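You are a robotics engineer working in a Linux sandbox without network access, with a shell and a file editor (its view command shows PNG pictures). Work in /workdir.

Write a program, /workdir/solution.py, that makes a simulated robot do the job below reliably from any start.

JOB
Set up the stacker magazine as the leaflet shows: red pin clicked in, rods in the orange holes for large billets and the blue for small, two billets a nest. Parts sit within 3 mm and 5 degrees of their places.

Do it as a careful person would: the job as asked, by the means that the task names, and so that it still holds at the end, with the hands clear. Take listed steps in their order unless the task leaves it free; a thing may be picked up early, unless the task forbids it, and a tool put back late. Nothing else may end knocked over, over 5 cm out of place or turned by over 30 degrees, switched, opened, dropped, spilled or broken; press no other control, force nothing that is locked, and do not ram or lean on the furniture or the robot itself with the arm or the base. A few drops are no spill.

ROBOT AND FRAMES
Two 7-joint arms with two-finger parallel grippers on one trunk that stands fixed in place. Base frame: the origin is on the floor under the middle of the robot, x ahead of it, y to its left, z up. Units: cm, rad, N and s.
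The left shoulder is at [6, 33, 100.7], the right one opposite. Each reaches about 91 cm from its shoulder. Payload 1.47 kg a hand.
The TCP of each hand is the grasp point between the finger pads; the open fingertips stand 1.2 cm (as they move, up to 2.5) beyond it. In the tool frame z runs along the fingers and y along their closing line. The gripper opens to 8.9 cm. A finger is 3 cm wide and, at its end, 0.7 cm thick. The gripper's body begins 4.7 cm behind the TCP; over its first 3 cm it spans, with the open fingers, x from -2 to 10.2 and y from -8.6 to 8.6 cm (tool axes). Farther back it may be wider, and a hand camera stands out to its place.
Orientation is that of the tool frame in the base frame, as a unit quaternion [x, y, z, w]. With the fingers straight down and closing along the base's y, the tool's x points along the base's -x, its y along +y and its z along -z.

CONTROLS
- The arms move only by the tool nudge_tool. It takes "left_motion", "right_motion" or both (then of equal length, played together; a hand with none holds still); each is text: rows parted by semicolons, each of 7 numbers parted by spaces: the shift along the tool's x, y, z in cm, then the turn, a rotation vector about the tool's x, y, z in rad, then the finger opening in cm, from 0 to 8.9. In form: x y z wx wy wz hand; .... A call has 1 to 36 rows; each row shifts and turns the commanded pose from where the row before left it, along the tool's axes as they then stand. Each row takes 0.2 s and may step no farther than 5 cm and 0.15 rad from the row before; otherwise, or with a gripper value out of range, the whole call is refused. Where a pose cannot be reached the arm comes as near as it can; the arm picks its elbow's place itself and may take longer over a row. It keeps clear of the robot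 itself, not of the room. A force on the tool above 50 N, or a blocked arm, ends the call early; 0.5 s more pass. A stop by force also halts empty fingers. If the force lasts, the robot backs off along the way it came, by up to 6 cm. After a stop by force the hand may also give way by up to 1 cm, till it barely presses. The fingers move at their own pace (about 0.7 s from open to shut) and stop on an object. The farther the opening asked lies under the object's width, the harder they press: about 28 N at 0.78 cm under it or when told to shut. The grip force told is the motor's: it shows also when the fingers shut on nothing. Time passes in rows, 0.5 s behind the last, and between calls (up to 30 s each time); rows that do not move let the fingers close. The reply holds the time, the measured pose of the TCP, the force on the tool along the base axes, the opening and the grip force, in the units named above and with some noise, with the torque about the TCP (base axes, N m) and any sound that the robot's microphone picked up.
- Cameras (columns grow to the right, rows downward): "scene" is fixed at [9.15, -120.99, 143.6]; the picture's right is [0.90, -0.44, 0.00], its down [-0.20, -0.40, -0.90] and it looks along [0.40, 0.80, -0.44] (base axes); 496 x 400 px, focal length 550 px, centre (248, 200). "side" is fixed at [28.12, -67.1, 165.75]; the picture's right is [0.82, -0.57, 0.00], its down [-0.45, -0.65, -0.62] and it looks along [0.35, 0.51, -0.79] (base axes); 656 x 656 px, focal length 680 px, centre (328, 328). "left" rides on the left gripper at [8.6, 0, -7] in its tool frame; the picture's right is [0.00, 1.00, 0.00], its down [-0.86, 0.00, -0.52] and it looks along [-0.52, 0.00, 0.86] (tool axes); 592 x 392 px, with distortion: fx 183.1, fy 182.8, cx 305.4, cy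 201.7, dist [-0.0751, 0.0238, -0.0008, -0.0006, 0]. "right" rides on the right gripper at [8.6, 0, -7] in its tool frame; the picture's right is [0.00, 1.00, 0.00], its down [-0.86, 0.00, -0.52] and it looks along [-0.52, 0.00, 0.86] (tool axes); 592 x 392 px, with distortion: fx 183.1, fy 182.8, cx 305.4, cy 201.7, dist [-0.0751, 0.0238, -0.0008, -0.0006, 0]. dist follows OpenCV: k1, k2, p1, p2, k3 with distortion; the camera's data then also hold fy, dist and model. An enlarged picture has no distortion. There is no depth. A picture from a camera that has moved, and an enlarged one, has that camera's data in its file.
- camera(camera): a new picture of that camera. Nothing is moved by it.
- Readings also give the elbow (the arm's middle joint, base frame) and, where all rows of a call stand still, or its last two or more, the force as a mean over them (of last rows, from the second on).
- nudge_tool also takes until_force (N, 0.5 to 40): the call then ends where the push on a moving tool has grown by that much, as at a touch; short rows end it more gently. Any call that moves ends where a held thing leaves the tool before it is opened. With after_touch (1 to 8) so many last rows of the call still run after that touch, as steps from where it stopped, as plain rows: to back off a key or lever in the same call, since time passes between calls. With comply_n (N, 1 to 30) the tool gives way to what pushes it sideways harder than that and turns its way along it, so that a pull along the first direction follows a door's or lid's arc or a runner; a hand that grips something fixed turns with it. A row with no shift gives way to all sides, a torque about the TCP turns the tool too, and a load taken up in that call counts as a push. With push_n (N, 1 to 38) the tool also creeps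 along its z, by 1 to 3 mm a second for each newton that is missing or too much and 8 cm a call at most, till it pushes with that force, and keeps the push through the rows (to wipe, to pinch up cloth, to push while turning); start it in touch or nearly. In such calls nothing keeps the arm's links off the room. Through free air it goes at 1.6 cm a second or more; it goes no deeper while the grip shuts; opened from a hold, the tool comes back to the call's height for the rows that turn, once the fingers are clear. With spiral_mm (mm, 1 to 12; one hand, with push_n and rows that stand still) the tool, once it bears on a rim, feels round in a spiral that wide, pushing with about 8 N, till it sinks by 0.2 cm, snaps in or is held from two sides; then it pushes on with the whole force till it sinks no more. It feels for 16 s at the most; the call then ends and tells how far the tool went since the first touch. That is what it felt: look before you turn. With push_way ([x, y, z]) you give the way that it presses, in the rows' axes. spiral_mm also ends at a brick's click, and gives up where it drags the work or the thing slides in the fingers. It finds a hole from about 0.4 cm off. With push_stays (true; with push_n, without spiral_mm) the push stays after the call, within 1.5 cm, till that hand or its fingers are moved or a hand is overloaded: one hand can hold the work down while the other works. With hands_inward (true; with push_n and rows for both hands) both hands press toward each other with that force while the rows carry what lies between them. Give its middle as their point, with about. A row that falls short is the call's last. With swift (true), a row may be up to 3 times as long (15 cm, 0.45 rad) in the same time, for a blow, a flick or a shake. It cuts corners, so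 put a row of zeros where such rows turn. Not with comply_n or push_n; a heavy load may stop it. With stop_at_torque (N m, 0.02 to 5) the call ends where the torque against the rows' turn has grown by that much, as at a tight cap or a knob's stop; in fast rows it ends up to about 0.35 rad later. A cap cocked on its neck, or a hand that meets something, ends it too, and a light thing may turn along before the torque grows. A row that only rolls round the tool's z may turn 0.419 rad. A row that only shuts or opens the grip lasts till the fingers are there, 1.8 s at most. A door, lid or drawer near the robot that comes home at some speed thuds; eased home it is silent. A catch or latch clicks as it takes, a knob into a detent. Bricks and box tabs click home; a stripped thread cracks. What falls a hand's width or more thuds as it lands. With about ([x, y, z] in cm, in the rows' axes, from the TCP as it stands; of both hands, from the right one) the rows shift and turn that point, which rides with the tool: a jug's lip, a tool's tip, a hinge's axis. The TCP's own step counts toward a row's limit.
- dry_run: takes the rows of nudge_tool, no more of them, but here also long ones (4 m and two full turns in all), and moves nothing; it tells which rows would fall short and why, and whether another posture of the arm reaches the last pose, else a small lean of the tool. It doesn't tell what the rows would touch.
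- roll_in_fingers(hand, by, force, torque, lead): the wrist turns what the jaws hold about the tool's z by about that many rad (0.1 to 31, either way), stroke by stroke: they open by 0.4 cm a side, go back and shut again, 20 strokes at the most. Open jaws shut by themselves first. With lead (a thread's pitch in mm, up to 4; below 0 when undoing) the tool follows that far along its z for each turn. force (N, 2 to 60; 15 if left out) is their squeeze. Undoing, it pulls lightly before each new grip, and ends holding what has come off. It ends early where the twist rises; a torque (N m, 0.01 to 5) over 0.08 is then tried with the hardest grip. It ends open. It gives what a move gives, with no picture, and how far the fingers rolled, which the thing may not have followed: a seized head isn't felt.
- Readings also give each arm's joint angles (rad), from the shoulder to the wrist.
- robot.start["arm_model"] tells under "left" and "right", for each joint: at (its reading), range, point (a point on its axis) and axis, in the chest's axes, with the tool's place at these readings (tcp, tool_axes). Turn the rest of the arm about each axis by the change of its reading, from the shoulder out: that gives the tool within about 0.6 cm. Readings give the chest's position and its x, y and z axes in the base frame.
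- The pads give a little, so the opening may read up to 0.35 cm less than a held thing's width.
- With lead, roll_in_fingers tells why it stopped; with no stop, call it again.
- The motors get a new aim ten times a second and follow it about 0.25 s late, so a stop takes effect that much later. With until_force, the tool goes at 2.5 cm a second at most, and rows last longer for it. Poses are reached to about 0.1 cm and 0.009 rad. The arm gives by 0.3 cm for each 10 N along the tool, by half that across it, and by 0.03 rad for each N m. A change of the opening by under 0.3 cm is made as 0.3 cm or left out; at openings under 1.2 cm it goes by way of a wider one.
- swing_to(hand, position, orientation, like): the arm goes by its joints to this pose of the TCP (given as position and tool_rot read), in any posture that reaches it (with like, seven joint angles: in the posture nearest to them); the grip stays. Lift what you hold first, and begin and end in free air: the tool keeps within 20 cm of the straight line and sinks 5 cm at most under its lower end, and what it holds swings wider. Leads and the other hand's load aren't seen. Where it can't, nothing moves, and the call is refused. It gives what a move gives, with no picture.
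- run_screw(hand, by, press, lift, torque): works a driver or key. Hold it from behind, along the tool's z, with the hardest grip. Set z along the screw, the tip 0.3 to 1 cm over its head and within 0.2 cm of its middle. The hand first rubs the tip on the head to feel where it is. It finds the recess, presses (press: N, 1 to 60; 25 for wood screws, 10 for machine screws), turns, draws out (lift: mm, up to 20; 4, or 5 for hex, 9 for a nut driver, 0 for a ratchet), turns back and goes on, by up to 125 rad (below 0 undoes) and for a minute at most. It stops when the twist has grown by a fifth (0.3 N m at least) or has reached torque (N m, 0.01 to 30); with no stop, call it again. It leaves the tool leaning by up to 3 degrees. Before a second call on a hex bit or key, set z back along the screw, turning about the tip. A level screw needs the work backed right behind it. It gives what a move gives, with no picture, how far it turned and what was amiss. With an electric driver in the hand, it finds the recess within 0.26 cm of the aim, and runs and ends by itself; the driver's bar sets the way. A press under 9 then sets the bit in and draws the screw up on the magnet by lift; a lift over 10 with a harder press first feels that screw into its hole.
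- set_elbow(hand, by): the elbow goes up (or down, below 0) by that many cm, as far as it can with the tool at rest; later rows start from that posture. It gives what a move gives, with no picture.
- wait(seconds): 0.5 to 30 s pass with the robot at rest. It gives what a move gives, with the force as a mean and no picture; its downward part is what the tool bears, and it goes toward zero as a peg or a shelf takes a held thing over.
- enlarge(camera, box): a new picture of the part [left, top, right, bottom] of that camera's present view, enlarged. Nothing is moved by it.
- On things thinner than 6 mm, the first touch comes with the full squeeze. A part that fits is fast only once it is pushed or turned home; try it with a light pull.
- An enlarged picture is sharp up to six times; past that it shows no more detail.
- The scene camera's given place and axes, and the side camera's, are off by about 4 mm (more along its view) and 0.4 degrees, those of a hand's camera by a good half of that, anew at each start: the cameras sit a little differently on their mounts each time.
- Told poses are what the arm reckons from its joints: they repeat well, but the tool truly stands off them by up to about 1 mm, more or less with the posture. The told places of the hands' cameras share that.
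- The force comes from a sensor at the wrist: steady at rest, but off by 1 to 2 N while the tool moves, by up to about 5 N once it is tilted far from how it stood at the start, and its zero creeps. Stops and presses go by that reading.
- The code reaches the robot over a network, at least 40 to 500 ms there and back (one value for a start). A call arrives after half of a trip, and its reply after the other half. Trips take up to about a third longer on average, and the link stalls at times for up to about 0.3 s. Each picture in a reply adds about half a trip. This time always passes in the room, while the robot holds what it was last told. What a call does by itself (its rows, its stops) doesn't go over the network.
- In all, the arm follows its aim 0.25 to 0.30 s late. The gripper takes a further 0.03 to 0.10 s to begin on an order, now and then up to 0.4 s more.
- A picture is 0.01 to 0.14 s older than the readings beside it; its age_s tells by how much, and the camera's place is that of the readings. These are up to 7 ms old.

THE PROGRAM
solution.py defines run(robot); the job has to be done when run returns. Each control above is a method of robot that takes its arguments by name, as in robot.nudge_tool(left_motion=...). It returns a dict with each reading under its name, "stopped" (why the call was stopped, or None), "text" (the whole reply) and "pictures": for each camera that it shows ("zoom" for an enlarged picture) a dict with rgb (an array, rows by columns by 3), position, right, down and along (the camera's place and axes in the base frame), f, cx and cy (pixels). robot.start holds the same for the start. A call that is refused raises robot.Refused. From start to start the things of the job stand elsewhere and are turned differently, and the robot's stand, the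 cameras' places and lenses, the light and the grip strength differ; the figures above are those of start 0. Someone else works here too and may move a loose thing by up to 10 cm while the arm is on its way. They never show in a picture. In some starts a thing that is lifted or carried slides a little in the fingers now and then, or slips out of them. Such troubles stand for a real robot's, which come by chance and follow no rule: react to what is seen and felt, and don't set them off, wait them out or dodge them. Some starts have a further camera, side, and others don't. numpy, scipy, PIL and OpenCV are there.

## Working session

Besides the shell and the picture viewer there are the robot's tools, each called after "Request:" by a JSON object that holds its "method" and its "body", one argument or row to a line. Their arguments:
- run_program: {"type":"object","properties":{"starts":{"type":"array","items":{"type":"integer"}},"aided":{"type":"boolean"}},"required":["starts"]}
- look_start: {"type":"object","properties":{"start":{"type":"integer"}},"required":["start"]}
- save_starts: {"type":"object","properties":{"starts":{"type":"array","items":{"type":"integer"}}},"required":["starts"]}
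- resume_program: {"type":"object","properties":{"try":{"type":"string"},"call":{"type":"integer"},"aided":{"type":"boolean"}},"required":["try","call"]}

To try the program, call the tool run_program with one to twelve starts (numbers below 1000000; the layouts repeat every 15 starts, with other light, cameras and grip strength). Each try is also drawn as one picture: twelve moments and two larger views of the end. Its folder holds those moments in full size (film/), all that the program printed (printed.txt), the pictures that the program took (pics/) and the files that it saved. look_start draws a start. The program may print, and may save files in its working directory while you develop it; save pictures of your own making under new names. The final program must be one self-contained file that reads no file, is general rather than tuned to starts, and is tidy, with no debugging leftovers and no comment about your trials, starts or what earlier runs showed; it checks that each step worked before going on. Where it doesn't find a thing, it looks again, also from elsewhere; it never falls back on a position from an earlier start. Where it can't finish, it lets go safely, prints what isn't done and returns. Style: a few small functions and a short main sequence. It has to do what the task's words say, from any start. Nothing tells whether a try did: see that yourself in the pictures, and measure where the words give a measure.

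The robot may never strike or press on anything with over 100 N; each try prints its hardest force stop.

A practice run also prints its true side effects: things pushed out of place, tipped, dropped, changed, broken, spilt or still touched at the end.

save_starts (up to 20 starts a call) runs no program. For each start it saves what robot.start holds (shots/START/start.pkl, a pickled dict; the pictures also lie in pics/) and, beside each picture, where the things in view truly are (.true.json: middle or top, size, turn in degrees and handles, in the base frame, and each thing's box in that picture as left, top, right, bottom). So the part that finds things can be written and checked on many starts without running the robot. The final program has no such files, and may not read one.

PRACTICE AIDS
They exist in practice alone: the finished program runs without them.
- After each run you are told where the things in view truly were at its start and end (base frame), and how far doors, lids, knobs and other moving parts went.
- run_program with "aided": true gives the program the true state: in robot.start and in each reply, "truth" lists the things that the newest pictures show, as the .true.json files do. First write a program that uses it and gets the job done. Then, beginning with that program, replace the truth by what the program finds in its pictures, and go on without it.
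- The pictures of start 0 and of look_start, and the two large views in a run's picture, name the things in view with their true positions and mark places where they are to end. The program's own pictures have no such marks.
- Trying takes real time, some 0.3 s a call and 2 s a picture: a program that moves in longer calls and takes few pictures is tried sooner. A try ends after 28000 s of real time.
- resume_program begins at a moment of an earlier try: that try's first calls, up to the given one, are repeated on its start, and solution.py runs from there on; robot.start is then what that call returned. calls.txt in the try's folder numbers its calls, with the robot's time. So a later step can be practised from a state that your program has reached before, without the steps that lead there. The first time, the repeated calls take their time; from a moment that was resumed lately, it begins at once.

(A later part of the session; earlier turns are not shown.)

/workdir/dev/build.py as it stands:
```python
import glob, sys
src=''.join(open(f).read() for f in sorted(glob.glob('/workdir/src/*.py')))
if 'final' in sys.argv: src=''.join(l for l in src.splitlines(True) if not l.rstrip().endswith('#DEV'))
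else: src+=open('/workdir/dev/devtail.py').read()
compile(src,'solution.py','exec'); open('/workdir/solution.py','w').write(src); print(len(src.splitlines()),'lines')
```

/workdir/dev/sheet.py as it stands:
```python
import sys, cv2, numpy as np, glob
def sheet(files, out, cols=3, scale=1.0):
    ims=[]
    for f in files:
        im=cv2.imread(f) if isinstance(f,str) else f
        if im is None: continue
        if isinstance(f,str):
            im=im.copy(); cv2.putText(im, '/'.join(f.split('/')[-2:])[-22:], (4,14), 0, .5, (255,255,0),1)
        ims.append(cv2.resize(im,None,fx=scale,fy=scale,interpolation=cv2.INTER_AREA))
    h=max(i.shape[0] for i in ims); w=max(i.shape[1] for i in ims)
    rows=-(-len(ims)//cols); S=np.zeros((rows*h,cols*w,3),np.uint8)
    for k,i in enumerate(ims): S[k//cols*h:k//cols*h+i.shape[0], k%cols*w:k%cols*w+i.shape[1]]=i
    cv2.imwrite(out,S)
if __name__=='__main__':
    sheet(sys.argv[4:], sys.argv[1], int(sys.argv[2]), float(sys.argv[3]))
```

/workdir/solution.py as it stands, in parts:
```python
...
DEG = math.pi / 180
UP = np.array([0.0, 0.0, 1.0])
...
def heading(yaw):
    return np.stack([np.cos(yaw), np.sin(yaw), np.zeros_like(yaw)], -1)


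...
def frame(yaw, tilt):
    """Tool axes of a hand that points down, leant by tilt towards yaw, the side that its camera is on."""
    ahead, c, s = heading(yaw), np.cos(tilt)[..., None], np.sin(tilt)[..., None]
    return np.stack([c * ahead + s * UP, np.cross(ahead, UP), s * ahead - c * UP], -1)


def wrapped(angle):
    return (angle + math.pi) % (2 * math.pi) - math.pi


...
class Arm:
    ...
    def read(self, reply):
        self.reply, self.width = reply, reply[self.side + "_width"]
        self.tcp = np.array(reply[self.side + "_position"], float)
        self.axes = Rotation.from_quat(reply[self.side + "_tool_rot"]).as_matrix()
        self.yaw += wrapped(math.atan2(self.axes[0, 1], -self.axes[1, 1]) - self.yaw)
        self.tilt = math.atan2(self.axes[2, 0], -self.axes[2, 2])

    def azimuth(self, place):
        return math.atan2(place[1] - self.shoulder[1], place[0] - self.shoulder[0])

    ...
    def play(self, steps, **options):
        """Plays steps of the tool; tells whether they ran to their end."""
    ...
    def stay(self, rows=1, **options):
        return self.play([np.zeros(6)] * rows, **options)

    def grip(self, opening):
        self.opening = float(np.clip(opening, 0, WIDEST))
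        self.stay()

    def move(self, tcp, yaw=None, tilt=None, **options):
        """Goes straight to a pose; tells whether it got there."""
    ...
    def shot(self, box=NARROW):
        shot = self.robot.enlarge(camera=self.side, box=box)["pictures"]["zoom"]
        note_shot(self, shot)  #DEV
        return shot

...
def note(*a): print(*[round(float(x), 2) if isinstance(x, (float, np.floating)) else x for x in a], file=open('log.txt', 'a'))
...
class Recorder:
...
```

View /workdir/tmp/a.png

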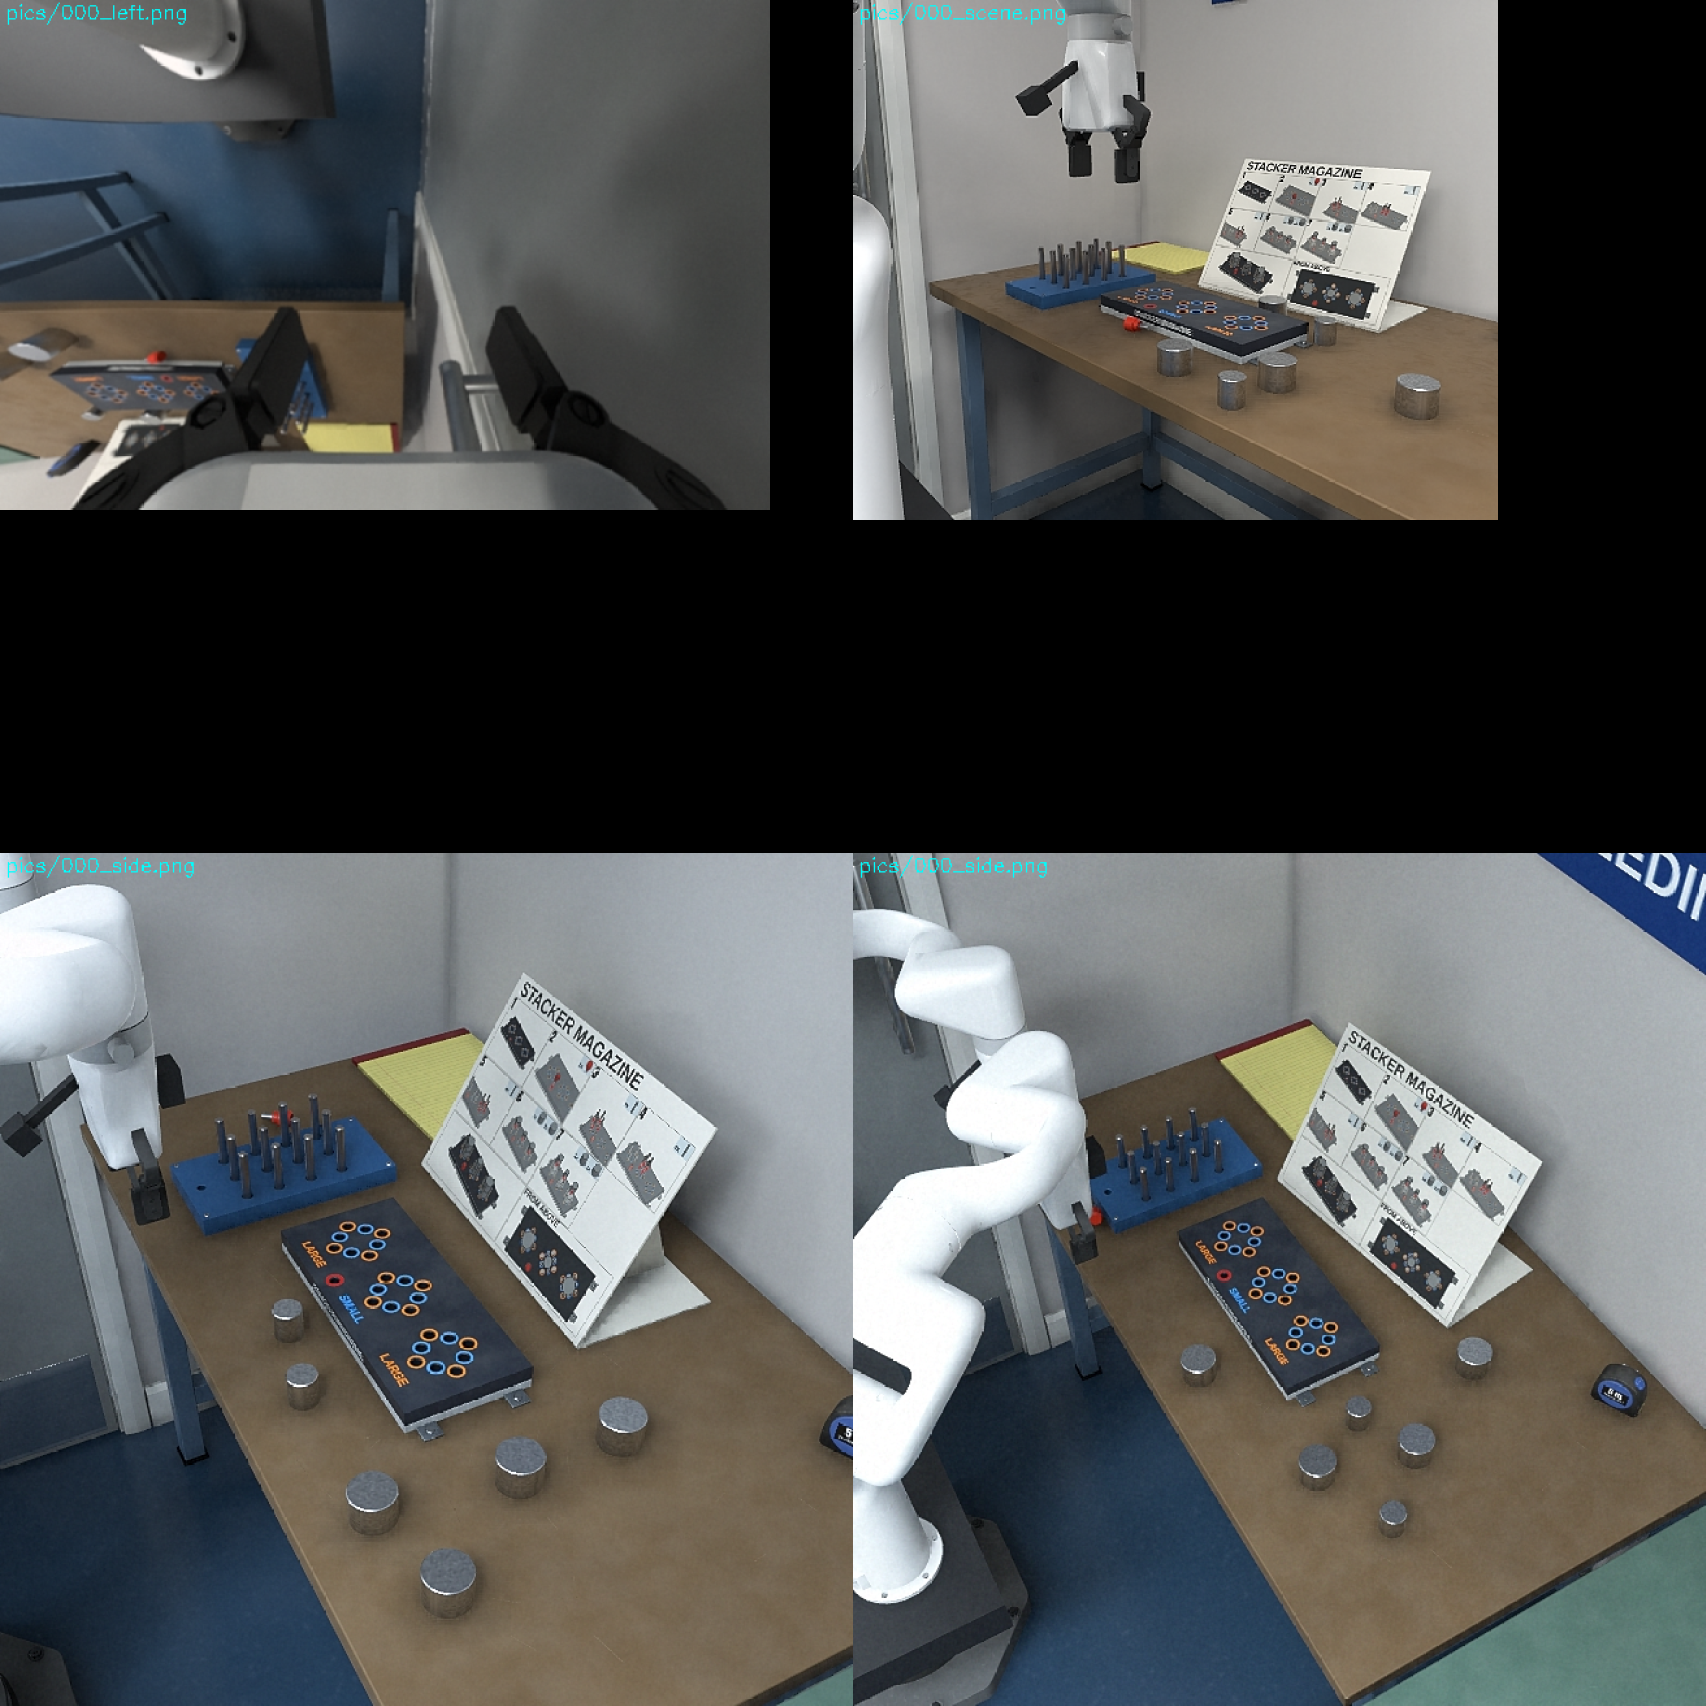

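```bash
cd /workdir
python dev/build.py; cat >> solution.py <<'E'

def run(robot):
    robot = Recorder(robot)
    L, R = Arm(robot, "left"), Arm(robot, "right")
    L.yaw = wrapped(L.yaw); R.yaw = wrapped(R.yaw)
    def show(tag, a):
        r = a.reply
        note(tag, a.side, a.tcp, 'y%.0f t%.0f' % (a.yaw/DEG, a.tilt/DEG), 'F', np.array(r[a.side+'_contact_force']), 'w', a.width, 'q', np.array(r[a.side+'_joint angles']), r.get('heard'))
    show('start', R)
    R.opening = 1.5
    R.move(R.tcp - 2.0*UP); show('down', R)
    for i in range(16):
        R.play([(*(R.axes.T @ (0, 0, -0.15)), 0, 0, 0), np.zeros(6), np.zeros(6)]); show('step', R)
        if R.reply['right_contact_force'][2] > 30: break
    for i in range(20):
        R.play([(*(R.axes.T @ (0, 0, 0.1)), 0, 0, 0), np.zeros(6), np.zeros(6)]); show('up', R)
        if R.reply['right_contact_force'][2] < -6 or i == 12: break
    R.shot()
    R.move(R.tcp - 1.5*UP, until_force=25); show('down again', R)
    R.grip(4); R.move(R.tcp - 5*heading(R.yaw) + 1*UP); R.shot(); robot.enlarge(camera='right', box=[240,150,370,290])
    R.move(R.tcp + 10*UP)
    R.move(np.array([66.4,-2.7,91.2]), 27*DEG, 27*DEG); show('back', R)
    R.move(np.array([50,-33,105]), 0*DEG, 10*DEG); show('park', R)
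    try:
        r = robot.swing_to(hand='right', position=[50,-33,105], orientation=list(Rotation.from_matrix(frame(0., 10*DEG)).as_quat()), like=[-3.0,0.3,3.0,2.2,0,1.2,0]); R.read(r); note(r['text']); show('swing', R)
    except robot.Refused as e: note('refused', e)
E
```

```text
956 lines
```

Request:
{"method": "resume_program", "body": {
  "try": "007_start30",
  "call": 72
}}

```text
start 30: the program ran to its end; ended at 205 s after 40 calls; force stops 0; side effects: none; picture: runs/009_start30/film.png
truly, at the start (base frame, cm): guide rod middle [63.1, 28.6, 78.9], turned -90.0 degrees; guide rod middle [63.1, 24.0, 78.9], turned -90.0 degrees; guide rod middle [63.1, 19.4, 78.9], turned -90.0 degrees; guide rod middle [67.7, 28.6, 78.9], turned -90.0 degrees; guide rod middle [67.7, 24.0, 78.9], turned -90.0 degrees; guide rod middle [67.7, 19.4, 78.9], turned -90.0 degrees; guide rod middle [72.3, 28.6, 78.9], turned -90.0 degrees; guide rod middle [72.3, 24.0, 78.9], turned -90.0 degrees; guide rod middle [72.3, 19.4, 78.9], turned -90.0 degrees; guide rod middle [76.9, 28.6, 78.9], turned -90.0 degrees; guide rod middle [76.9, 24.0, 78.9], turned -90.0 degrees; guide rod middle [76.9, 19.4, 78.9], turned -90.0 degrees; large billet middle [67.5, -35.6, 76.0], turned -75.0 degrees; small billet middle [64.2, -55.1, 76.0], turned -129.0 degrees; large billet middle [84.5, -39.7, 76.0], turned -73.0 degrees; large billet middle [54.8, -40.1, 76.0], turned 82.0 degrees
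truly, at the end (base frame, cm): guide rod middle [63.1, 28.6, 78.9], turned -90.0 degrees; guide rod middle [63.1, 24.0, 78.9], turned -90.0 degrees; guide rod middle [63.1, 19.4, 78.9], turned -90.0 degrees; guide rod middle [67.7, 28.6, 78.9], turned -90.0 degrees; guide rod middle [67.7, 24.0, 78.9], turned -90.0 degrees; guide rod middle [67.7, 19.4, 78.9], turned -90.0 degrees; guide rod middle [72.3, 28.6, 78.9], turned -90.0 degrees; guide rod middle [72.3, 24.0, 78.9], turned -90.0 degrees; guide rod middle [72.3, 19.4, 78.9], turned -90.0 degrees; guide rod middle [76.9, 28.6, 78.9], turned -90.0 degrees; guide rod middle [76.9, 24.0, 78.9], turned -90.0 degrees; guide rod middle [76.9, 19.4, 78.9], turned -90.0 degrees; large billet middle [67.5, -35.6, 76.0], turned -75.0 degrees; small billet middle [64.2, -55.1, 76.0], turned -129.0 degrees; large billet middle [84.5, -39.7, 76.0], turned -73.0 degrees; large billet middle [54.8, -40.1, 76.0], turned 82.0 degrees
```

```bash
cd /workdir; grep -v "^      #" runs/009_start30/log.txt | cut -c1-300; grep "reach\|blocked\|heard" runs/009_start30/log.txt | cut -c1-300; ls runs/009_start30/pics
```

```text
start right [64.32 -3.73 84.72] y30 t75 F [-0.8  0.2  0.7] w 2.44 q [-2.4  -0.91  2.75  2.09 -0.11 -1.15  0.34] None
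down right [64.34 -3.68 82.72] y30 t75 F [-0.8  0.2  1. ] w 2.44 q [-2.36 -0.98  2.71  2.05 -0.09 -1.18  0.38] None
step right [64.35 -3.69 82.57] y30 t75 F [-0.7  0.   0.9] w 2.44 q [-2.33 -1.    2.68  2.05 -0.09 -1.18  0.41] None
step right [64.35 -3.69 82.55] y30 t75 F [-0.8  0.1  2.9] w 2.44 q [-2.33 -1.    2.68  2.05 -0.09 -1.18  0.41] None
step right [64.35 -3.7  82.55] y30 t75 F [-1.6 -0.4  5.1] w 2.44 q [-2.33 -1.    2.68  2.05 -0.08 -1.19  0.41] None
step right [64.34 -3.71 82.54] y30 t75 F [-2.7 -1.1  7.6] w 2.44 q [-2.33 -1.01  2.68  2.05 -0.08 -1.19  0.41] None
step right [64.34 -3.71 82.53] y30 t76 F [-3.  -1.   8.9] w 2.44 q [-2.34 -1.01  2.68  2.05 -0.08 -1.19  0.42] None
step right [64.36 -3.7  82.53] y30 t76 F [-3.5 -1.5 11.8] w 2.44 q [-2.31 -1.02  2.65  2.04 -0.08 -1.2   0.44] None
step right [64.46 -3.66 82.53] y30 t76 F [-3.4 -1.4 14.2] w 2.44 q [-2.31 -1.03  2.65  2.04 -0.07 -1.2   0.45] None
step right [64.48 -3.66 82.53] y30 t76 F [-3.6 -1.1 15.3] w 2.44 q [-2.32 -1.03  2.65  2.03 -0.07 -1.2   0.45] None
step right [64.46 -3.66 82.52] y30 t76 F [-3.  -1.4 16.4] w 2.44 q [-2.31 -1.03  2.65  2.03 -0.07 -1.21  0.44] None
step right [64.52 -3.57 82.5 ] y30 t77 F [-3.  -1.3 18.4] w 2.44 q [-2.31 -1.04  2.65  2.02 -0.07 -1.21  0.45] None
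step right [64.53 -3.56 82.49] y30 t77 F [-2.9 -0.8 19.8] w 2.44 q [-2.31 -1.04  2.65  2.02 -0.07 -1.21  0.45] None
step right [64.59 -3.49 82.45] y30 t77 F [-2.7 -0.4 21.4] w 2.44 q [-2.32 -1.05  2.65  2.02 -0.06 -1.22  0.45] None
step right [64.62 -3.46 82.4 ] y30 t77 F [-2.5  0.1 22.5] w 2.41 q [-2.32 -1.05  2.65  2.01 -0.06 -1.22  0.45] None
step right [64.59 -3.47 82.34] y30 t77 F [-2.4  0.5 23.3] w 2.41 q [-2.32 -1.06  2.65  2.01 -0.06 -1.23  0.45] None
step right [64.66 -3.37 82.22] y30 t78 F [-0.9  0.3 23.7] w 2.41 q [-2.31 -1.06  2.65  2.   -0.05 -1.22  0.44] None
step right [64.65 -3.42 82.2 ] y30 t78 F [-1.6  1.2 24.5] w 2.41 q [-2.32 -1.07  2.65  2.   -0.05 -1.23  0.45] None
up right [64.64 -3.42 82.22] y30 t78 F [-1.8  1.2 24.5] w 2.41 q [-2.32 -1.07  2.65  2.   -0.05 -1.23  0.45] None
up right [64.64 -3.41 82.22] y30 t78 F [-0.7  0.7 23.2] w 2.41 q [-2.31 -1.06  2.65  2.   -0.05 -1.23  0.45] None
up right [64.66 -3.42 82.23] y30 t77 F [-1.7  0.9 22.5] w 2.41 q [-2.32 -1.06  2.65  2.   -0.05 -1.22  0.45] None
up right [64.65 -3.43 82.22] y30 t77 F [-0.1  1.  20.9] w 2.41 q [-2.31 -1.06  2.65  2.01 -0.05 -1.22  0.45] None
up right [64.62 -3.46 82.22] y30 t77 F [ 0.4  1.1 18.5] w 2.41 q [-2.31 -1.06  2.65  2.01 -0.05 -1.22  0.45] None
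up right [64.48 -3.8  81.17] y30 t75 F [-0.3 -1.3  5.2] w 2.41 q [-2.31 -1.06  2.65  2.02 -0.06 -1.2   0.45] None
up right [64.43 -3.82 81.18] y30 t75 F [-0.1 -1.8  4.2] w 2.41 q [-2.31 -1.06  2.65  2.02 -0.06 -1.2   0.45] None
up right [64.43 -3.81 81.18] y30 t75 F [ 0.7 -2.1  2.4] w 2.41 q [-2.31 -1.06  2.64  2.02 -0.06 -1.2   0.45] None
up right [64.44 -3.81 81.18] y30 t75 F [ 1.1 -2.   1.3] w 2.41 q [-2.31 -1.06  2.64  2.02 -0.07 -1.19  0.45] None
up right [64.43 -3.81 81.19] y30 t75 F [ 1.6 -1.7  0.1] w 2.41 q [-2.31 -1.05  2.64  2.03 -0.07 -1.19  0.45] None
up right [64.42 -3.78 81.18] y30 t75 F [ 1.8 -1.6 -1.1] w 2.41 q [-2.31 -1.05  2.64  2.03 -0.07 -1.19  0.45] None
up right [64.38 -3.8  81.2 ] y30 t75 F [ 1.7 -1.5 -2.2] w 2.41 q [-2.31 -1.05  2.64  2.03 -0.07 -1.19  0.45] None
up right [64.34 -3.87 81.34] y30 t75 F [ 2.  -1.5 -2.3] w 2.41 q [-2.3  -1.04  2.64  2.04 -0.07 -1.19  0.45] None
down again right [64.35 -3.86 81.08] y30 t76 F [-7.2 -5.2 14.8] w 2.41 q [-2.31 -1.07  2.64  2.02 -0.05 -1.22  0.46] None
back right [66.38 -2.67 91.19] y27 t27 F [-0.4  0.   0.7] w 3.96 q [-2.45 -1.27  1.74  0.56 -1.71 -1.29  2.79] None
park right [ 50.07 -33.03 105.04] y0 t10 F [ 0.1 -0.1  0.3] w 3.96 q [-2.22 -0.77  1.48  1.55 -2.26 -1.52  2.43] None
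t: 204.8
left_position: [40.16, 32.96, 101.98]
left_tool_rot: [0.982, -0.171, 0.08, 0.017]
left_contact_force: [0.2, -0.6, 0.0]
left_moment: [0.08, 0.03, 0.0]
left_width: 5.51
left_grip_force: 0.1
left_joint angles: [0.387, -0.639, -0.344, 2.463, -0.173, 1.133, -0.194]
left_elbow: [-5.79, 39.81, 127.21]
right_position: [50.02, -33.02, 105.02]
right_tool_rot: [0.996, 0.001, 0.087, -0.001]
right_contact_force: [0.0, -0.2, 0.5]
right_moment: [0.03, -0.01, 0.0]
right_width: 3.96
right_grip_force: 0.1
right_joint angles: [-2.824, 0.284, 2.861, 2.131, -0.094, 1.11, 0.073]
right_elbow: [3.29, -35.4, 130.19]
chest position: [-0.01, -0.01, 100.7]
chest axes: [[1.0, 0.0, 0.0], [0.0, 1.0, 0.0], [0.0, 0.0, 1.0]]
hardest press of base, trunk or arm so far: 39 N
stops so far: 2
swing right [ 50.02 -33.02 105.02] y0 t10 F [ 0.  -0.2  0.5] w 3.96 q [-2.82  0.28  2.86  2.13 -0.09  1.11  0.07] None
129_zoom.json
129_zoom.png
133_zoom.json
133_zoom.png
134_zoom.json
134_zoom.png
```

```bash
cd /workdir; python dev/sheet.py tmp/a.png 2 1.2 runs/009_start30/pics/*.png; ls pics pics/* | head -30
```

```text
pics:ls: cannot access 'pics/*': No such file or directory
```

View /workdir/tmp/a.png

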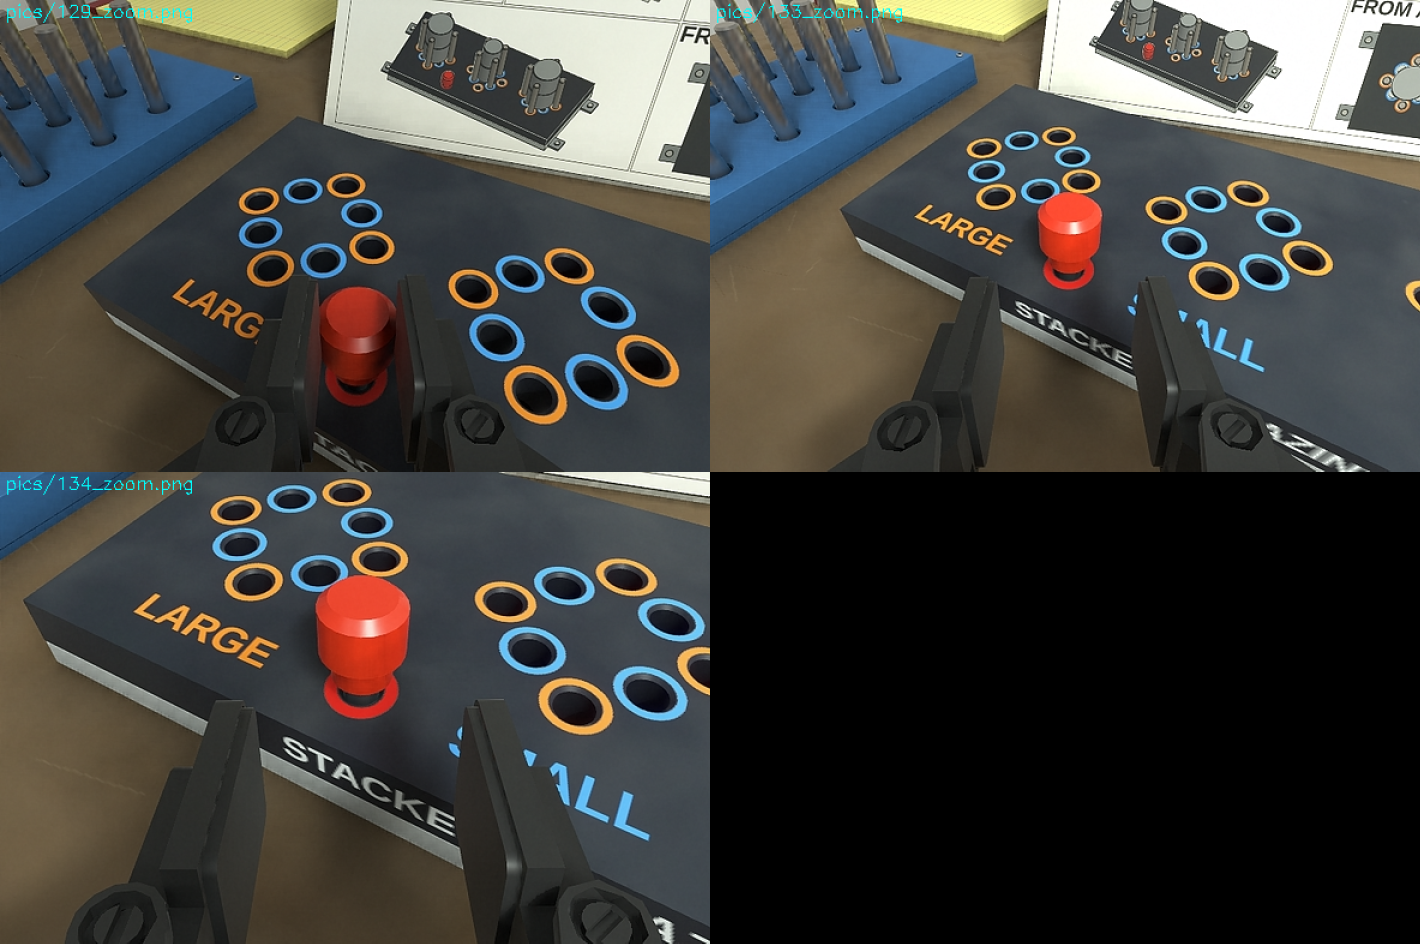

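```bash
cd /workdir; ls runs/002_start0/pics runs/003_start0/pics | grep -v json | head -60; ls tmp
```

```text
runs/002_start0/pics:
000_left.png
000_right.png
000_scene.png
000_side.png
001_zoom.png
002_zoom.png
003_zoom.png
004_zoom.png
005_zoom.png
007_right.png
008_zoom.png
011_right.png
012_zoom.png
015_right.png
016_zoom.png
020_left.png
021_zoom.png
023_left.png
024_zoom.png

runs/003_start0/pics:
000_left.png
000_right.png
000_scene.png
000_side.png
009_zoom.png
011_zoom.png
013_zoom.png
016_zoom.png
019_zoom.png
022_zoom.png
024_zoom.png
061_zoom.png
062_zoom.png
065_zoom.png
067_zoom.png
073_zoom.png
075_zoom.png
078_zoom.png
080_zoom.png
083_zoom.png
085_zoom.png
088_zoom.png
090_zoom.png
092_zoom.png
095_zoom.png
097_zoom.png
a.png
b.png
c.png
cal003.pkl
cals.pkl
scenes0.png
scenes1.png
sides0.png
sides1.png
sides2.png
worlds.pkl
```

```bash
cd /workdir; python dev/build.py; cat >> solution.py <<'E'

def run(robot):
    robot = Recorder(robot)
    L, R = Arm(robot, "left"), Arm(robot, "right")
    L.yaw = wrapped(L.yaw); R.yaw = wrapped(R.yaw)
    def show(tag, a):
        r = a.reply
        note(tag, a.side, a.tcp, 'y%.0f t%.0f' % (a.yaw/DEG, a.tilt/DEG), 'F', np.array(r[a.side+'_contact_force']), 'w', a.width, r.get('heard'))
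    show('start', R)
    p0, y0, t0 = R.tcp.copy(), R.yaw, R.tilt
    def view():
        R.opening = 5
        R.move(R.tcp - 5*heading(R.yaw)); robot.enlarge(camera='right', box=[270,170,340,260]); R.move(p0, y0, t0)
    R.grip(5); view()
    R.grip(1.5)
    for f in (15, 25, 38):
        R.stay(8, push_n=f, push_way=list(-R.axes[2])); show('push %d' % f, R)
    R.grip(5); view()
    R.move(R.tcp + 12*UP); R.move(np.array([70,-5,97.]), 0., 80*DEG)
    R.shot([150,0,460,200]); R.shot([200,0,310,100]); R.shot([290,0,400,100])
    R.opening = 0
    R.move(np.array([66.3,-2.75,93.]), 27*DEG, 10*DEG)
    tcp = np.array([66.27,-2.72,80.3]) - frame(27*DEG, 10*DEG) @ (-1.0, 0, 2.5)
    R.move(tcp + 1.5*UP, 27*DEG, 10*DEG)
    R.move(tcp - 0.5*UP, until_force=5); show('touch', R)
    for f in (10, 20, 30, 38):
        R.stay(8, push_n=f, push_way=list(-R.axes[2])); show('press %d' % f, R)
    for i in range(3):
        R.play([(*(R.axes.T @ (0, 0, -0.3)), 0, 0, 0), np.zeros(6), np.zeros(6)]); show('step', R)
    R.move(R.tcp + 10*UP); R.opening = 5
    R.move(p0 - 5*heading(y0) + 10*UP, y0, t0); R.move(p0 - 5*heading(y0)); robot.enlarge(camera='right', box=[270,170,340,260])
E
```

```text
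956 lines
```

Request:
{"method": "resume_program", "body": {
  "try": "007_start30",
  "call": 75
}}

```text
start 30: the program ran to its end; ended at 203 s after 31 calls; force stops 2, the hardest at 54 N; side effects: none; picture: runs/010_start30/film.png
truly, at the start (base frame, cm): guide rod middle [63.1, 28.6, 78.9], turned -90.0 degrees; guide rod middle [63.1, 24.0, 78.9], turned -90.0 degrees; guide rod middle [63.1, 19.4, 78.9], turned -90.0 degrees; guide rod middle [67.7, 28.6, 78.9], turned -90.0 degrees; guide rod middle [67.7, 24.0, 78.9], turned -90.0 degrees; guide rod middle [67.7, 19.4, 78.9], turned -90.0 degrees; guide rod middle [72.3, 28.6, 78.9], turned -90.0 degrees; guide rod middle [72.3, 24.0, 78.9], turned -90.0 degrees; guide rod middle [72.3, 19.4, 78.9], turned -90.0 degrees; guide rod middle [76.9, 28.6, 78.9], turned -90.0 degrees; guide rod middle [76.9, 24.0, 78.9], turned -90.0 degrees; guide rod middle [76.9, 19.4, 78.9], turned -90.0 degrees; large billet middle [67.5, -35.6, 76.0], turned -75.0 degrees; small billet middle [64.2, -55.1, 76.0], turned -129.0 degrees; large billet middle [84.5, -39.7, 76.0], turned -73.0 degrees; large billet middle [54.8, -40.1, 76.0], turned 82.0 degrees
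truly, at the end (base frame, cm): guide rod middle [63.1, 28.6, 78.9], turned -90.0 degrees; guide rod middle [63.1, 24.0, 78.9], turned -90.0 degrees; guide rod middle [63.1, 19.4, 78.9], turned -90.0 degrees; guide rod middle [67.7, 28.6, 78.9], turned -90.0 degrees; guide rod middle [67.7, 24.0, 78.9], turned -90.0 degrees; guide rod middle [67.7, 19.4, 78.9], turned -90.0 degrees; guide rod middle [72.3, 28.6, 78.9], turned -90.0 degrees; guide rod middle [72.3, 24.0, 78.9], turned -90.0 degrees; guide rod middle [72.3, 19.4, 78.9], turned -90.0 degrees; guide rod middle [76.9, 28.6, 78.9], turned -90.0 degrees; guide rod middle [76.9, 24.0, 78.9], turned -90.0 degrees; guide rod middle [76.9, 19.4, 78.9], turned -90.0 degrees; large billet middle [67.5, -35.6, 76.0], turned -75.0 degrees; small billet middle [64.2, -55.1, 76.0], turned -129.0 degrees; large billet middle [84.5, -39.7, 76.0], turned -73.0 degrees; large billet middle [54.8, -40.1, 76.0], turned 82.0 degrees
```

```bash
cd /workdir; grep -v "^      #" runs/010_start30/log.txt | cut -c1-300; grep "reach\|blocked\|heard" runs/010_start30/log.txt | cut -c1-300; python dev/sheet.py tmp/a.png 3 1 runs/010_start30/pics/*.png
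```

```text
start right [64.41 -3.78 81.33] y30 t76 F [-0.2 -0.7  2. ] w 2.41 None
push 15 right [64.39 -3.83 81.19] y30 t77 F [-6.8 -3.1 16.1] w 2.41 None
push 25 right [64.4  -3.82 81.07] y30 t78 F [-10.2  -4.8  24.6] w 2.41 None
push 38 right [64.53 -3.72 79.04] y30 t79 F [-6.8 -2.7 27. ] w 2.48 None
touch right [66.81 -2.46 83.  ] y27 t10 F [-0.7 -0.3  1.5] w 0.0 None
press 10 right [66.97 -2.4  82.99] y27 t11 F [-2.8 -1.6 10.3] w 0.0 None
press 20 right [67.01 -2.4  82.98] y27 t11 F [-7.6 -3.6 19.6] w 0.0 None
press 30 right [67.06 -2.39 82.97] y27 t11 F [-11.2  -5.   30.5] w 0.0 None
press 38 right [67.1  -2.39 82.96] y27 t11 F [-15.3  -6.5  37.3] w 0.0 None
step right [67.1  -2.38 82.95] y27 t11 F [-17.4  -7.4  41.3] w 0.0 None
step right [67.11 -2.38 82.95] y27 t11 F [-19.5  -8.2  45.5] w 0.0 None
step right [67.25 -2.37 82.95] y27 t11 F [-0.4  0.   2.8] w 0.0 None
```

View /workdir/tmp/a.png

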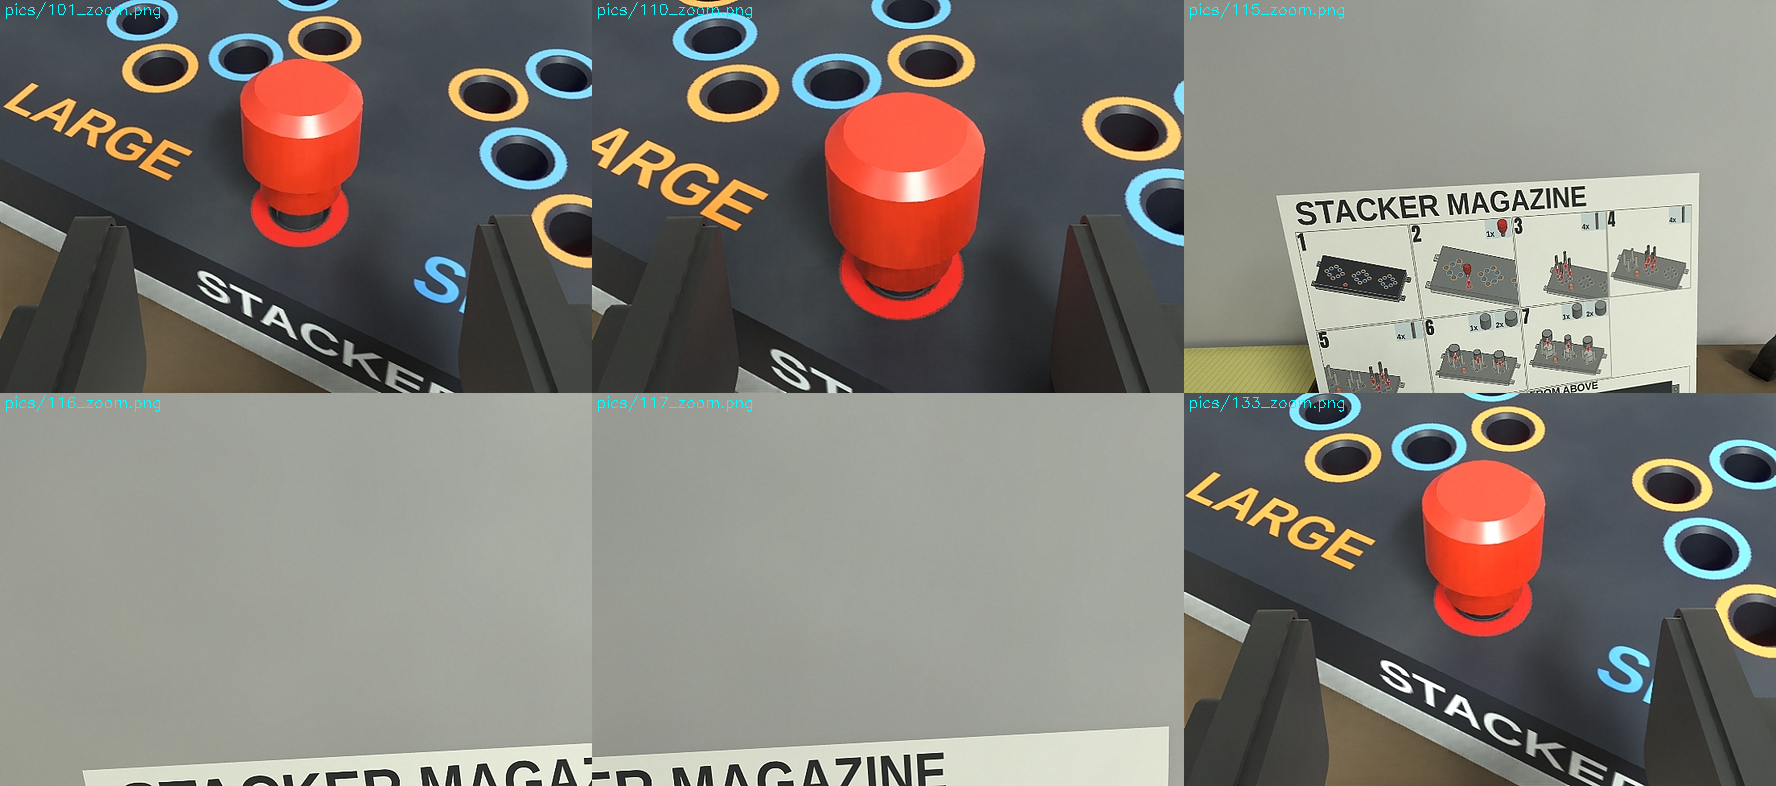

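```bash
cd /workdir; python dev/build.py; cat >> solution.py <<'E'

def run(robot):
    robot = Recorder(robot)
    L, R = Arm(robot, "left"), Arm(robot, "right")
    L.yaw = wrapped(L.yaw); R.yaw = wrapped(R.yaw)
    def show(tag, a):
        r = a.reply
        note(tag, a.side, a.tcp, 'y%.0f t%.0f' % (a.yaw/DEG, a.tilt/DEG), 'F', np.array(r[a.side+'_contact_force']), 'w', a.width, r.get('heard'))
    show('start', R)
    p0, y0, t0 = R.tcp.copy(), R.yaw, R.tilt
    def step(dz):
        f = np.array(R.reply['right_contact_force']) - f0
        R.play([(*(R.axes.T @ (f[0]*0.02, f[1]*0.02, dz)), 0, 0, 0), np.zeros(6), np.zeros(6)]); show('step %.2f' % dz, R)
        return R.reply['right_contact_force'][2] - f0[2]
    def view():
        R.opening = 5
        R.move(p0 - 6*heading(y0) + 10*UP, y0, 85*DEG); R.move(p0 - 7*heading(y0) - 2*UP); R.shot([270,130,340,220]); R.move(R.tcp + 12*UP)
    R.grip(5); R.move(R.tcp + 10*UP); view()
    R.opening = 0
    R.move(np.array([66.3,-2.75,93.]), 27*DEG, 10*DEG)
    tcp = np.array([66.27,-2.72,80.3]) - frame(27*DEG, 10*DEG) @ (-1.3, 0, 2.5)
    R.move(tcp + 0.7*UP, 27*DEG, 10*DEG); R.stay(3); f0 = np.array(R.reply['right_contact_force'])
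    for i in range(30):
        if step(-0.1) > 36: break
    R.move(R.tcp + 10*UP); view()
    R.move(p0 + 10*UP, y0, t0); R.move(p0, y0, t0); R.stay(3); f0 = np.array(R.reply['right_contact_force']); R.grip(1.5); R.stay(3); show('gripped', R)
    for i in range(14):
        if step(0.12) < -16: break
    R.grip(5); R.move(R.tcp + 10*UP); view()
E
```

```text
956 lines
```

Request:
{"method": "resume_program", "body": {
  "try": "007_start30",
  "call": 75
}}

```text
start 30: the program ran to its end; ended at 246 s after 69 calls; force stops 0; side effects: none; picture: runs/011_start30/film.png
truly, at the start (base frame, cm): guide rod middle [63.1, 28.6, 78.9], turned -90.0 degrees; guide rod middle [63.1, 24.0, 78.9], turned -90.0 degrees; guide rod middle [63.1, 19.4, 78.9], turned -90.0 degrees; guide rod middle [67.7, 28.6, 78.9], turned -90.0 degrees; guide rod middle [67.7, 24.0, 78.9], turned -90.0 degrees; guide rod middle [67.7, 19.4, 78.9], turned -90.0 degrees; guide rod middle [72.3, 28.6, 78.9], turned -90.0 degrees; guide rod middle [72.3, 24.0, 78.9], turned -90.0 degrees; guide rod middle [72.3, 19.4, 78.9], turned -90.0 degrees; guide rod middle [76.9, 28.6, 78.9], turned -90.0 degrees; guide rod middle [76.9, 24.0, 78.9], turned -90.0 degrees; guide rod middle [76.9, 19.4, 78.9], turned -90.0 degrees; large billet middle [67.5, -35.6, 76.0], turned -75.0 degrees; small billet middle [64.2, -55.1, 76.0], turned -129.0 degrees; large billet middle [84.5, -39.7, 76.0], turned -73.0 degrees; large billet middle [54.8, -40.1, 76.0], turned 82.0 degrees
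truly, at the end (base frame, cm): guide rod middle [63.1, 28.6, 78.9], turned -90.0 degrees; guide rod middle [63.1, 24.0, 78.9], turned -90.0 degrees; guide rod middle [63.1, 19.4, 78.9], turned -90.0 degrees; guide rod middle [67.7, 28.6, 78.9], turned -90.0 degrees; guide rod middle [67.7, 24.0, 78.9], turned -90.0 degrees; guide rod middle [67.7, 19.4, 78.9], turned -90.0 degrees; guide rod middle [72.3, 28.6, 78.9], turned -90.0 degrees; guide rod middle [72.3, 24.0, 78.9], turned -90.0 degrees; guide rod middle [72.3, 19.4, 78.9], turned -90.0 degrees; guide rod middle [76.9, 28.6, 78.9], turned -90.0 degrees; guide rod middle [76.9, 24.0, 78.9], turned -90.0 degrees; guide rod middle [76.9, 19.4, 78.9], turned -90.0 degrees; large billet middle [67.5, -35.6, 76.0], turned -75.0 degrees; small billet middle [64.2, -55.1, 76.0], turned -129.0 degrees; large billet middle [84.5, -39.7, 76.0], turned -73.0 degrees; large billet middle [54.8, -40.1, 76.0], turned 82.0 degrees
```

```bash
cd /workdir; grep -v "^      #" runs/011_start30/log.txt | cut -c1-300; grep "reach\|blocked\|heard" runs/011_start30/log.txt | cut -c1-300; python dev/sheet.py tmp/a.png 3 1 runs/011_start30/pics/*.png
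```

```text
start right [64.41 -3.78 81.33] y30 t76 F [-0.2 -0.7  2. ] w 2.41 None
step -0.10 right [64.78 -3.63 92.38] y27 t24 F [-0.3 -0.2  0.4] w 0.0 None
step -0.10 right [64.77 -3.62 92.28] y27 t24 F [-0.2 -0.3  0.3] w 0.0 None
step -0.10 right [64.71 -3.68 92.16] y27 t24 F [-0.4 -0.1  0.3] w 0.0 None
step -0.10 right [64.71 -3.67 92.08] y27 t24 F [-0.3 -0.1  0.5] w 0.0 None
step -0.10 right [64.73 -3.66 91.97] y27 t24 F [-0.4 -0.2  0.6] w 0.0 None
step -0.10 right [64.74 -3.66 91.88] y27 t24 F [-0.4 -0.1  0.5] w 0.0 None
step -0.10 right [64.72 -3.68 91.77] y27 t24 F [-0.3 -0.2  0.6] w 0.0 None
step -0.10 right [64.73 -3.69 91.65] y27 t24 F [-0.3 -0.1  0.5] w 0.0 None
step -0.10 right [64.73 -3.67 91.55] y27 t24 F [-0.5 -0.1  0.6] w 0.0 None
step -0.10 right [64.73 -3.69 91.45] y27 t24 F [-0.4 -0.2  0.5] w 0.0 None
step -0.10 right [64.72 -3.68 91.34] y27 t24 F [-0.4 -0.1  0.5] w 0.0 None
step -0.10 right [64.72 -3.66 91.26] y27 t24 F [-0.1 -0.4  0.7] w 0.0 None
step -0.10 right [64.69 -3.63 91.21] y27 t24 F [-0.4 -0.1  0.6] w 0.0 None
step -0.10 right [64.71 -3.66 91.1 ] y27 t24 F [-0.4 -0.2  0.6] w 0.0 None
step -0.10 right [64.69 -3.65 91.  ] y27 t24 F [-0.3  0.   0.7] w 0.0 None
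step -0.10 right [64.7  -3.63 90.91] y27 t24 F [-0.2 -0.1  0.6] w 0.0 None
step -0.10 right [64.71 -3.66 90.79] y27 t24 F [-0.3 -0.2  0.6] w 0.0 None
step -0.10 right [64.72 -3.65 90.68] y27 t24 F [-0.3  0.   0.7] w 0.0 None
step -0.10 right [64.7  -3.64 90.58] y27 t24 F [-0.4  0.   0.8] w 0.0 None
step -0.10 right [64.7  -3.64 90.48] y27 t24 F [-0.4 -0.1  0.7] w 0.0 None
step -0.10 right [64.7  -3.66 90.39] y27 t24 F [-0.4 -0.1  0.6] w 0.0 None
step -0.10 right [64.71 -3.68 90.29] y27 t24 F [-0.3 -0.2  0.6] w 0.0 None
step -0.10 right [64.69 -3.66 90.18] y27 t24 F [-0.4  0.   0.6] w 0.0 None
step -0.10 right [64.7  -3.66 90.07] y27 t24 F [-0.3 -0.1  0.7] w 0.0 None
step -0.10 right [64.72 -3.66 89.98] y27 t24 F [-0.2  0.   0.7] w 0.0 None
step -0.10 right [64.72 -3.66 89.98] y27 t24 F [-0.2  0.   0.7] w 0.0 None
step -0.10 right [64.72 -3.63 89.88] y27 t24 F [-0.3 -0.1  0.6] w 0.0 None
step -0.10 right [64.7  -3.67 89.77] y27 t24 F [-0.4  0.   0.6] w 0.0 None
step -0.10 right [64.69 -3.66 89.67] y27 t24 F [-0.4 -0.1  0.6] w 0.0 None
step -0.10 right [64.73 -3.66 89.58] y27 t24 F [-0.4  0.   0.7] w 0.0 None
gripped right [64.39 -3.79 81.35] y30 t76 F [-0.7  0.1  1.3] w 2.41 None
step 0.12 right [64.39 -3.8  81.34] y30 t76 F [-0.5  0.2 -1.6] w 2.41 None
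step 0.12 right [64.4  -3.78 81.45] y30 t76 F [-0.9  0.1 -2.4] w 2.41 None
step 0.12 right [64.43 -3.8  81.59] y30 t76 F [-1.   0.  -2.2] w 2.41 None
step 0.12 right [64.42 -3.78 81.73] y30 t76 F [-0.9  0.1 -2.4] w 2.41 None
step 0.12 right [64.42 -3.77 82.  ] y29 t76 F [-0.9  0.   2.4] w 2.41 None
step 0.12 right [64.44 -3.79 82.07] y30 t76 F [-0.8  0.   1.1] w 2.41 None
step 0.12 right [64.43 -3.77 82.2 ] y30 t76 F [-0.9  0.2  0.9] w 2.41 None
step 0.12 right [64.43 -3.78 82.28] y30 t76 F [-0.8  0.1  1. ] w 2.41 None
step 0.12 right [64.44 -3.79 82.47] y30 t76 F [-0.8  0.   1. ] w 2.41 None
step 0.12 right [64.43 -3.79 82.56] y30 t76 F [-0.9  0.1  1. ] w 2.41 None
step 0.12 right [64.42 -3.8  82.66] y29 t76 F [-0.8  0.   1. ] w 2.41 None
step 0.12 right [64.45 -3.79 82.74] y29 t76 F [-0.9  0.   0.9] w 2.41 None
step 0.12 right [64.44 -3.79 82.96] y29 t76 F [-0.9 -0.1  0.8] w 2.41 None
step 0.12 right [64.44 -3.78 83.05] y29 t76 F [-0.9 -0.1  0.8] w 2.41 None
      #7 t170 r [64.79 -3.56 92.58] y27 t24 w0.00/0.0 F [-0.  0.  0.]   right hand out of reach, approached as far as the arm can: row 10 (row 10: the arm is stretched; short by 1.0 cm and 0.122 rad) hardest press of base, trunk or arm so far: 39 N stops so far: 2
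      #8 t170 r [64.79 -3.68 92.43] y27 t24 w0.00/0.0 F [-0. -0.  0.]   right hand out of reach, approached as far as the arm can: row 1 (row 1: the arm is stretched; short by 2.9 cm and 0.07 rad) hardest press of base, trunk or arm so far: 39 N stops so far: 2
      #40 t209 r [64.6  -3.73 92.89] y27 t24 w0.00/0.0 F [-0. -0.  0.]   right hand out of reach, approached as far as the arm can: row 2 (row 2: the arm is stretched; short by 3.4 cm and 0.0 rad) hardest press of base, trunk or arm so far: 39 N stops so far: 2
```

View /workdir/tmp/a.png

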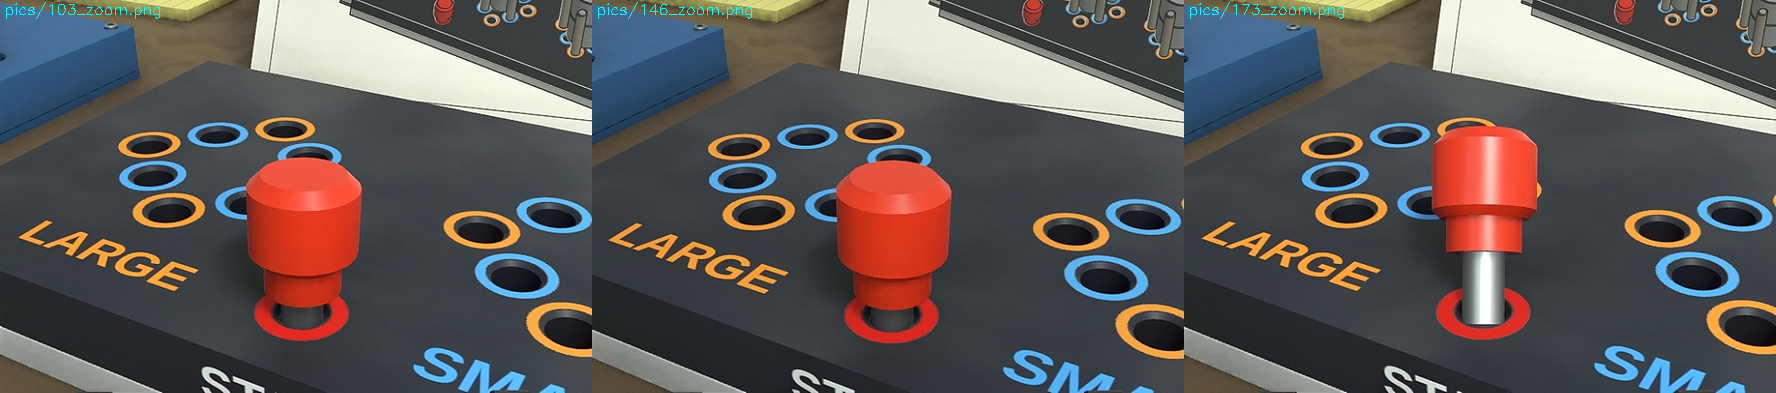

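```bash
cd /workdir; python dev/build.py; cat >> solution.py <<'E'

def run(robot):
    robot = Recorder(robot)
    L, R = Arm(robot, "left"), Arm(robot, "right")
    L.yaw = wrapped(L.yaw); R.yaw = wrapped(R.yaw)
    def show(tag, a):
        r = a.reply
        note(tag, a.side, a.tcp, 'y%.1f t%.1f' % (a.yaw/DEG, a.tilt/DEG), 'F', np.array(r[a.side+'_contact_force']), 'w', a.width, r.get('heard'))
    show('start', R)
    p0, y0, t0 = R.tcp.copy(), R.yaw, R.tilt
    f0 = np.array([-0.8, 0.1, 0.9]); R.opening = 1.5
    def step(dz):
        f = np.array(R.reply['right_contact_force']) - f0
        R.play([(*(R.axes.T @ (f[0]*0.03, f[1]*0.03, dz)), 0, 0, 0), np.zeros(6), np.zeros(6)]); show('step %.2f' % dz, R)
        return R.reply['right_contact_force'][2] - f0[2]
    def view():
        p = R.tcp.copy(); R.grip(5)
        R.move(p0 - 7*heading(y0) - 2*UP, y0, 85*DEG); R.shot([270,130,340,220]); R.move(p, y0, t0)
    for i in range(24):
        if step(-0.12) > 20: break
    view(); R.grip(1.5); R.stay(3); show('gripped', R)
    for i in range(16):
        if step(0.12) < -16 or R.tcp[2] > 81.7: break
    view()
E
```

```text
956 lines
```

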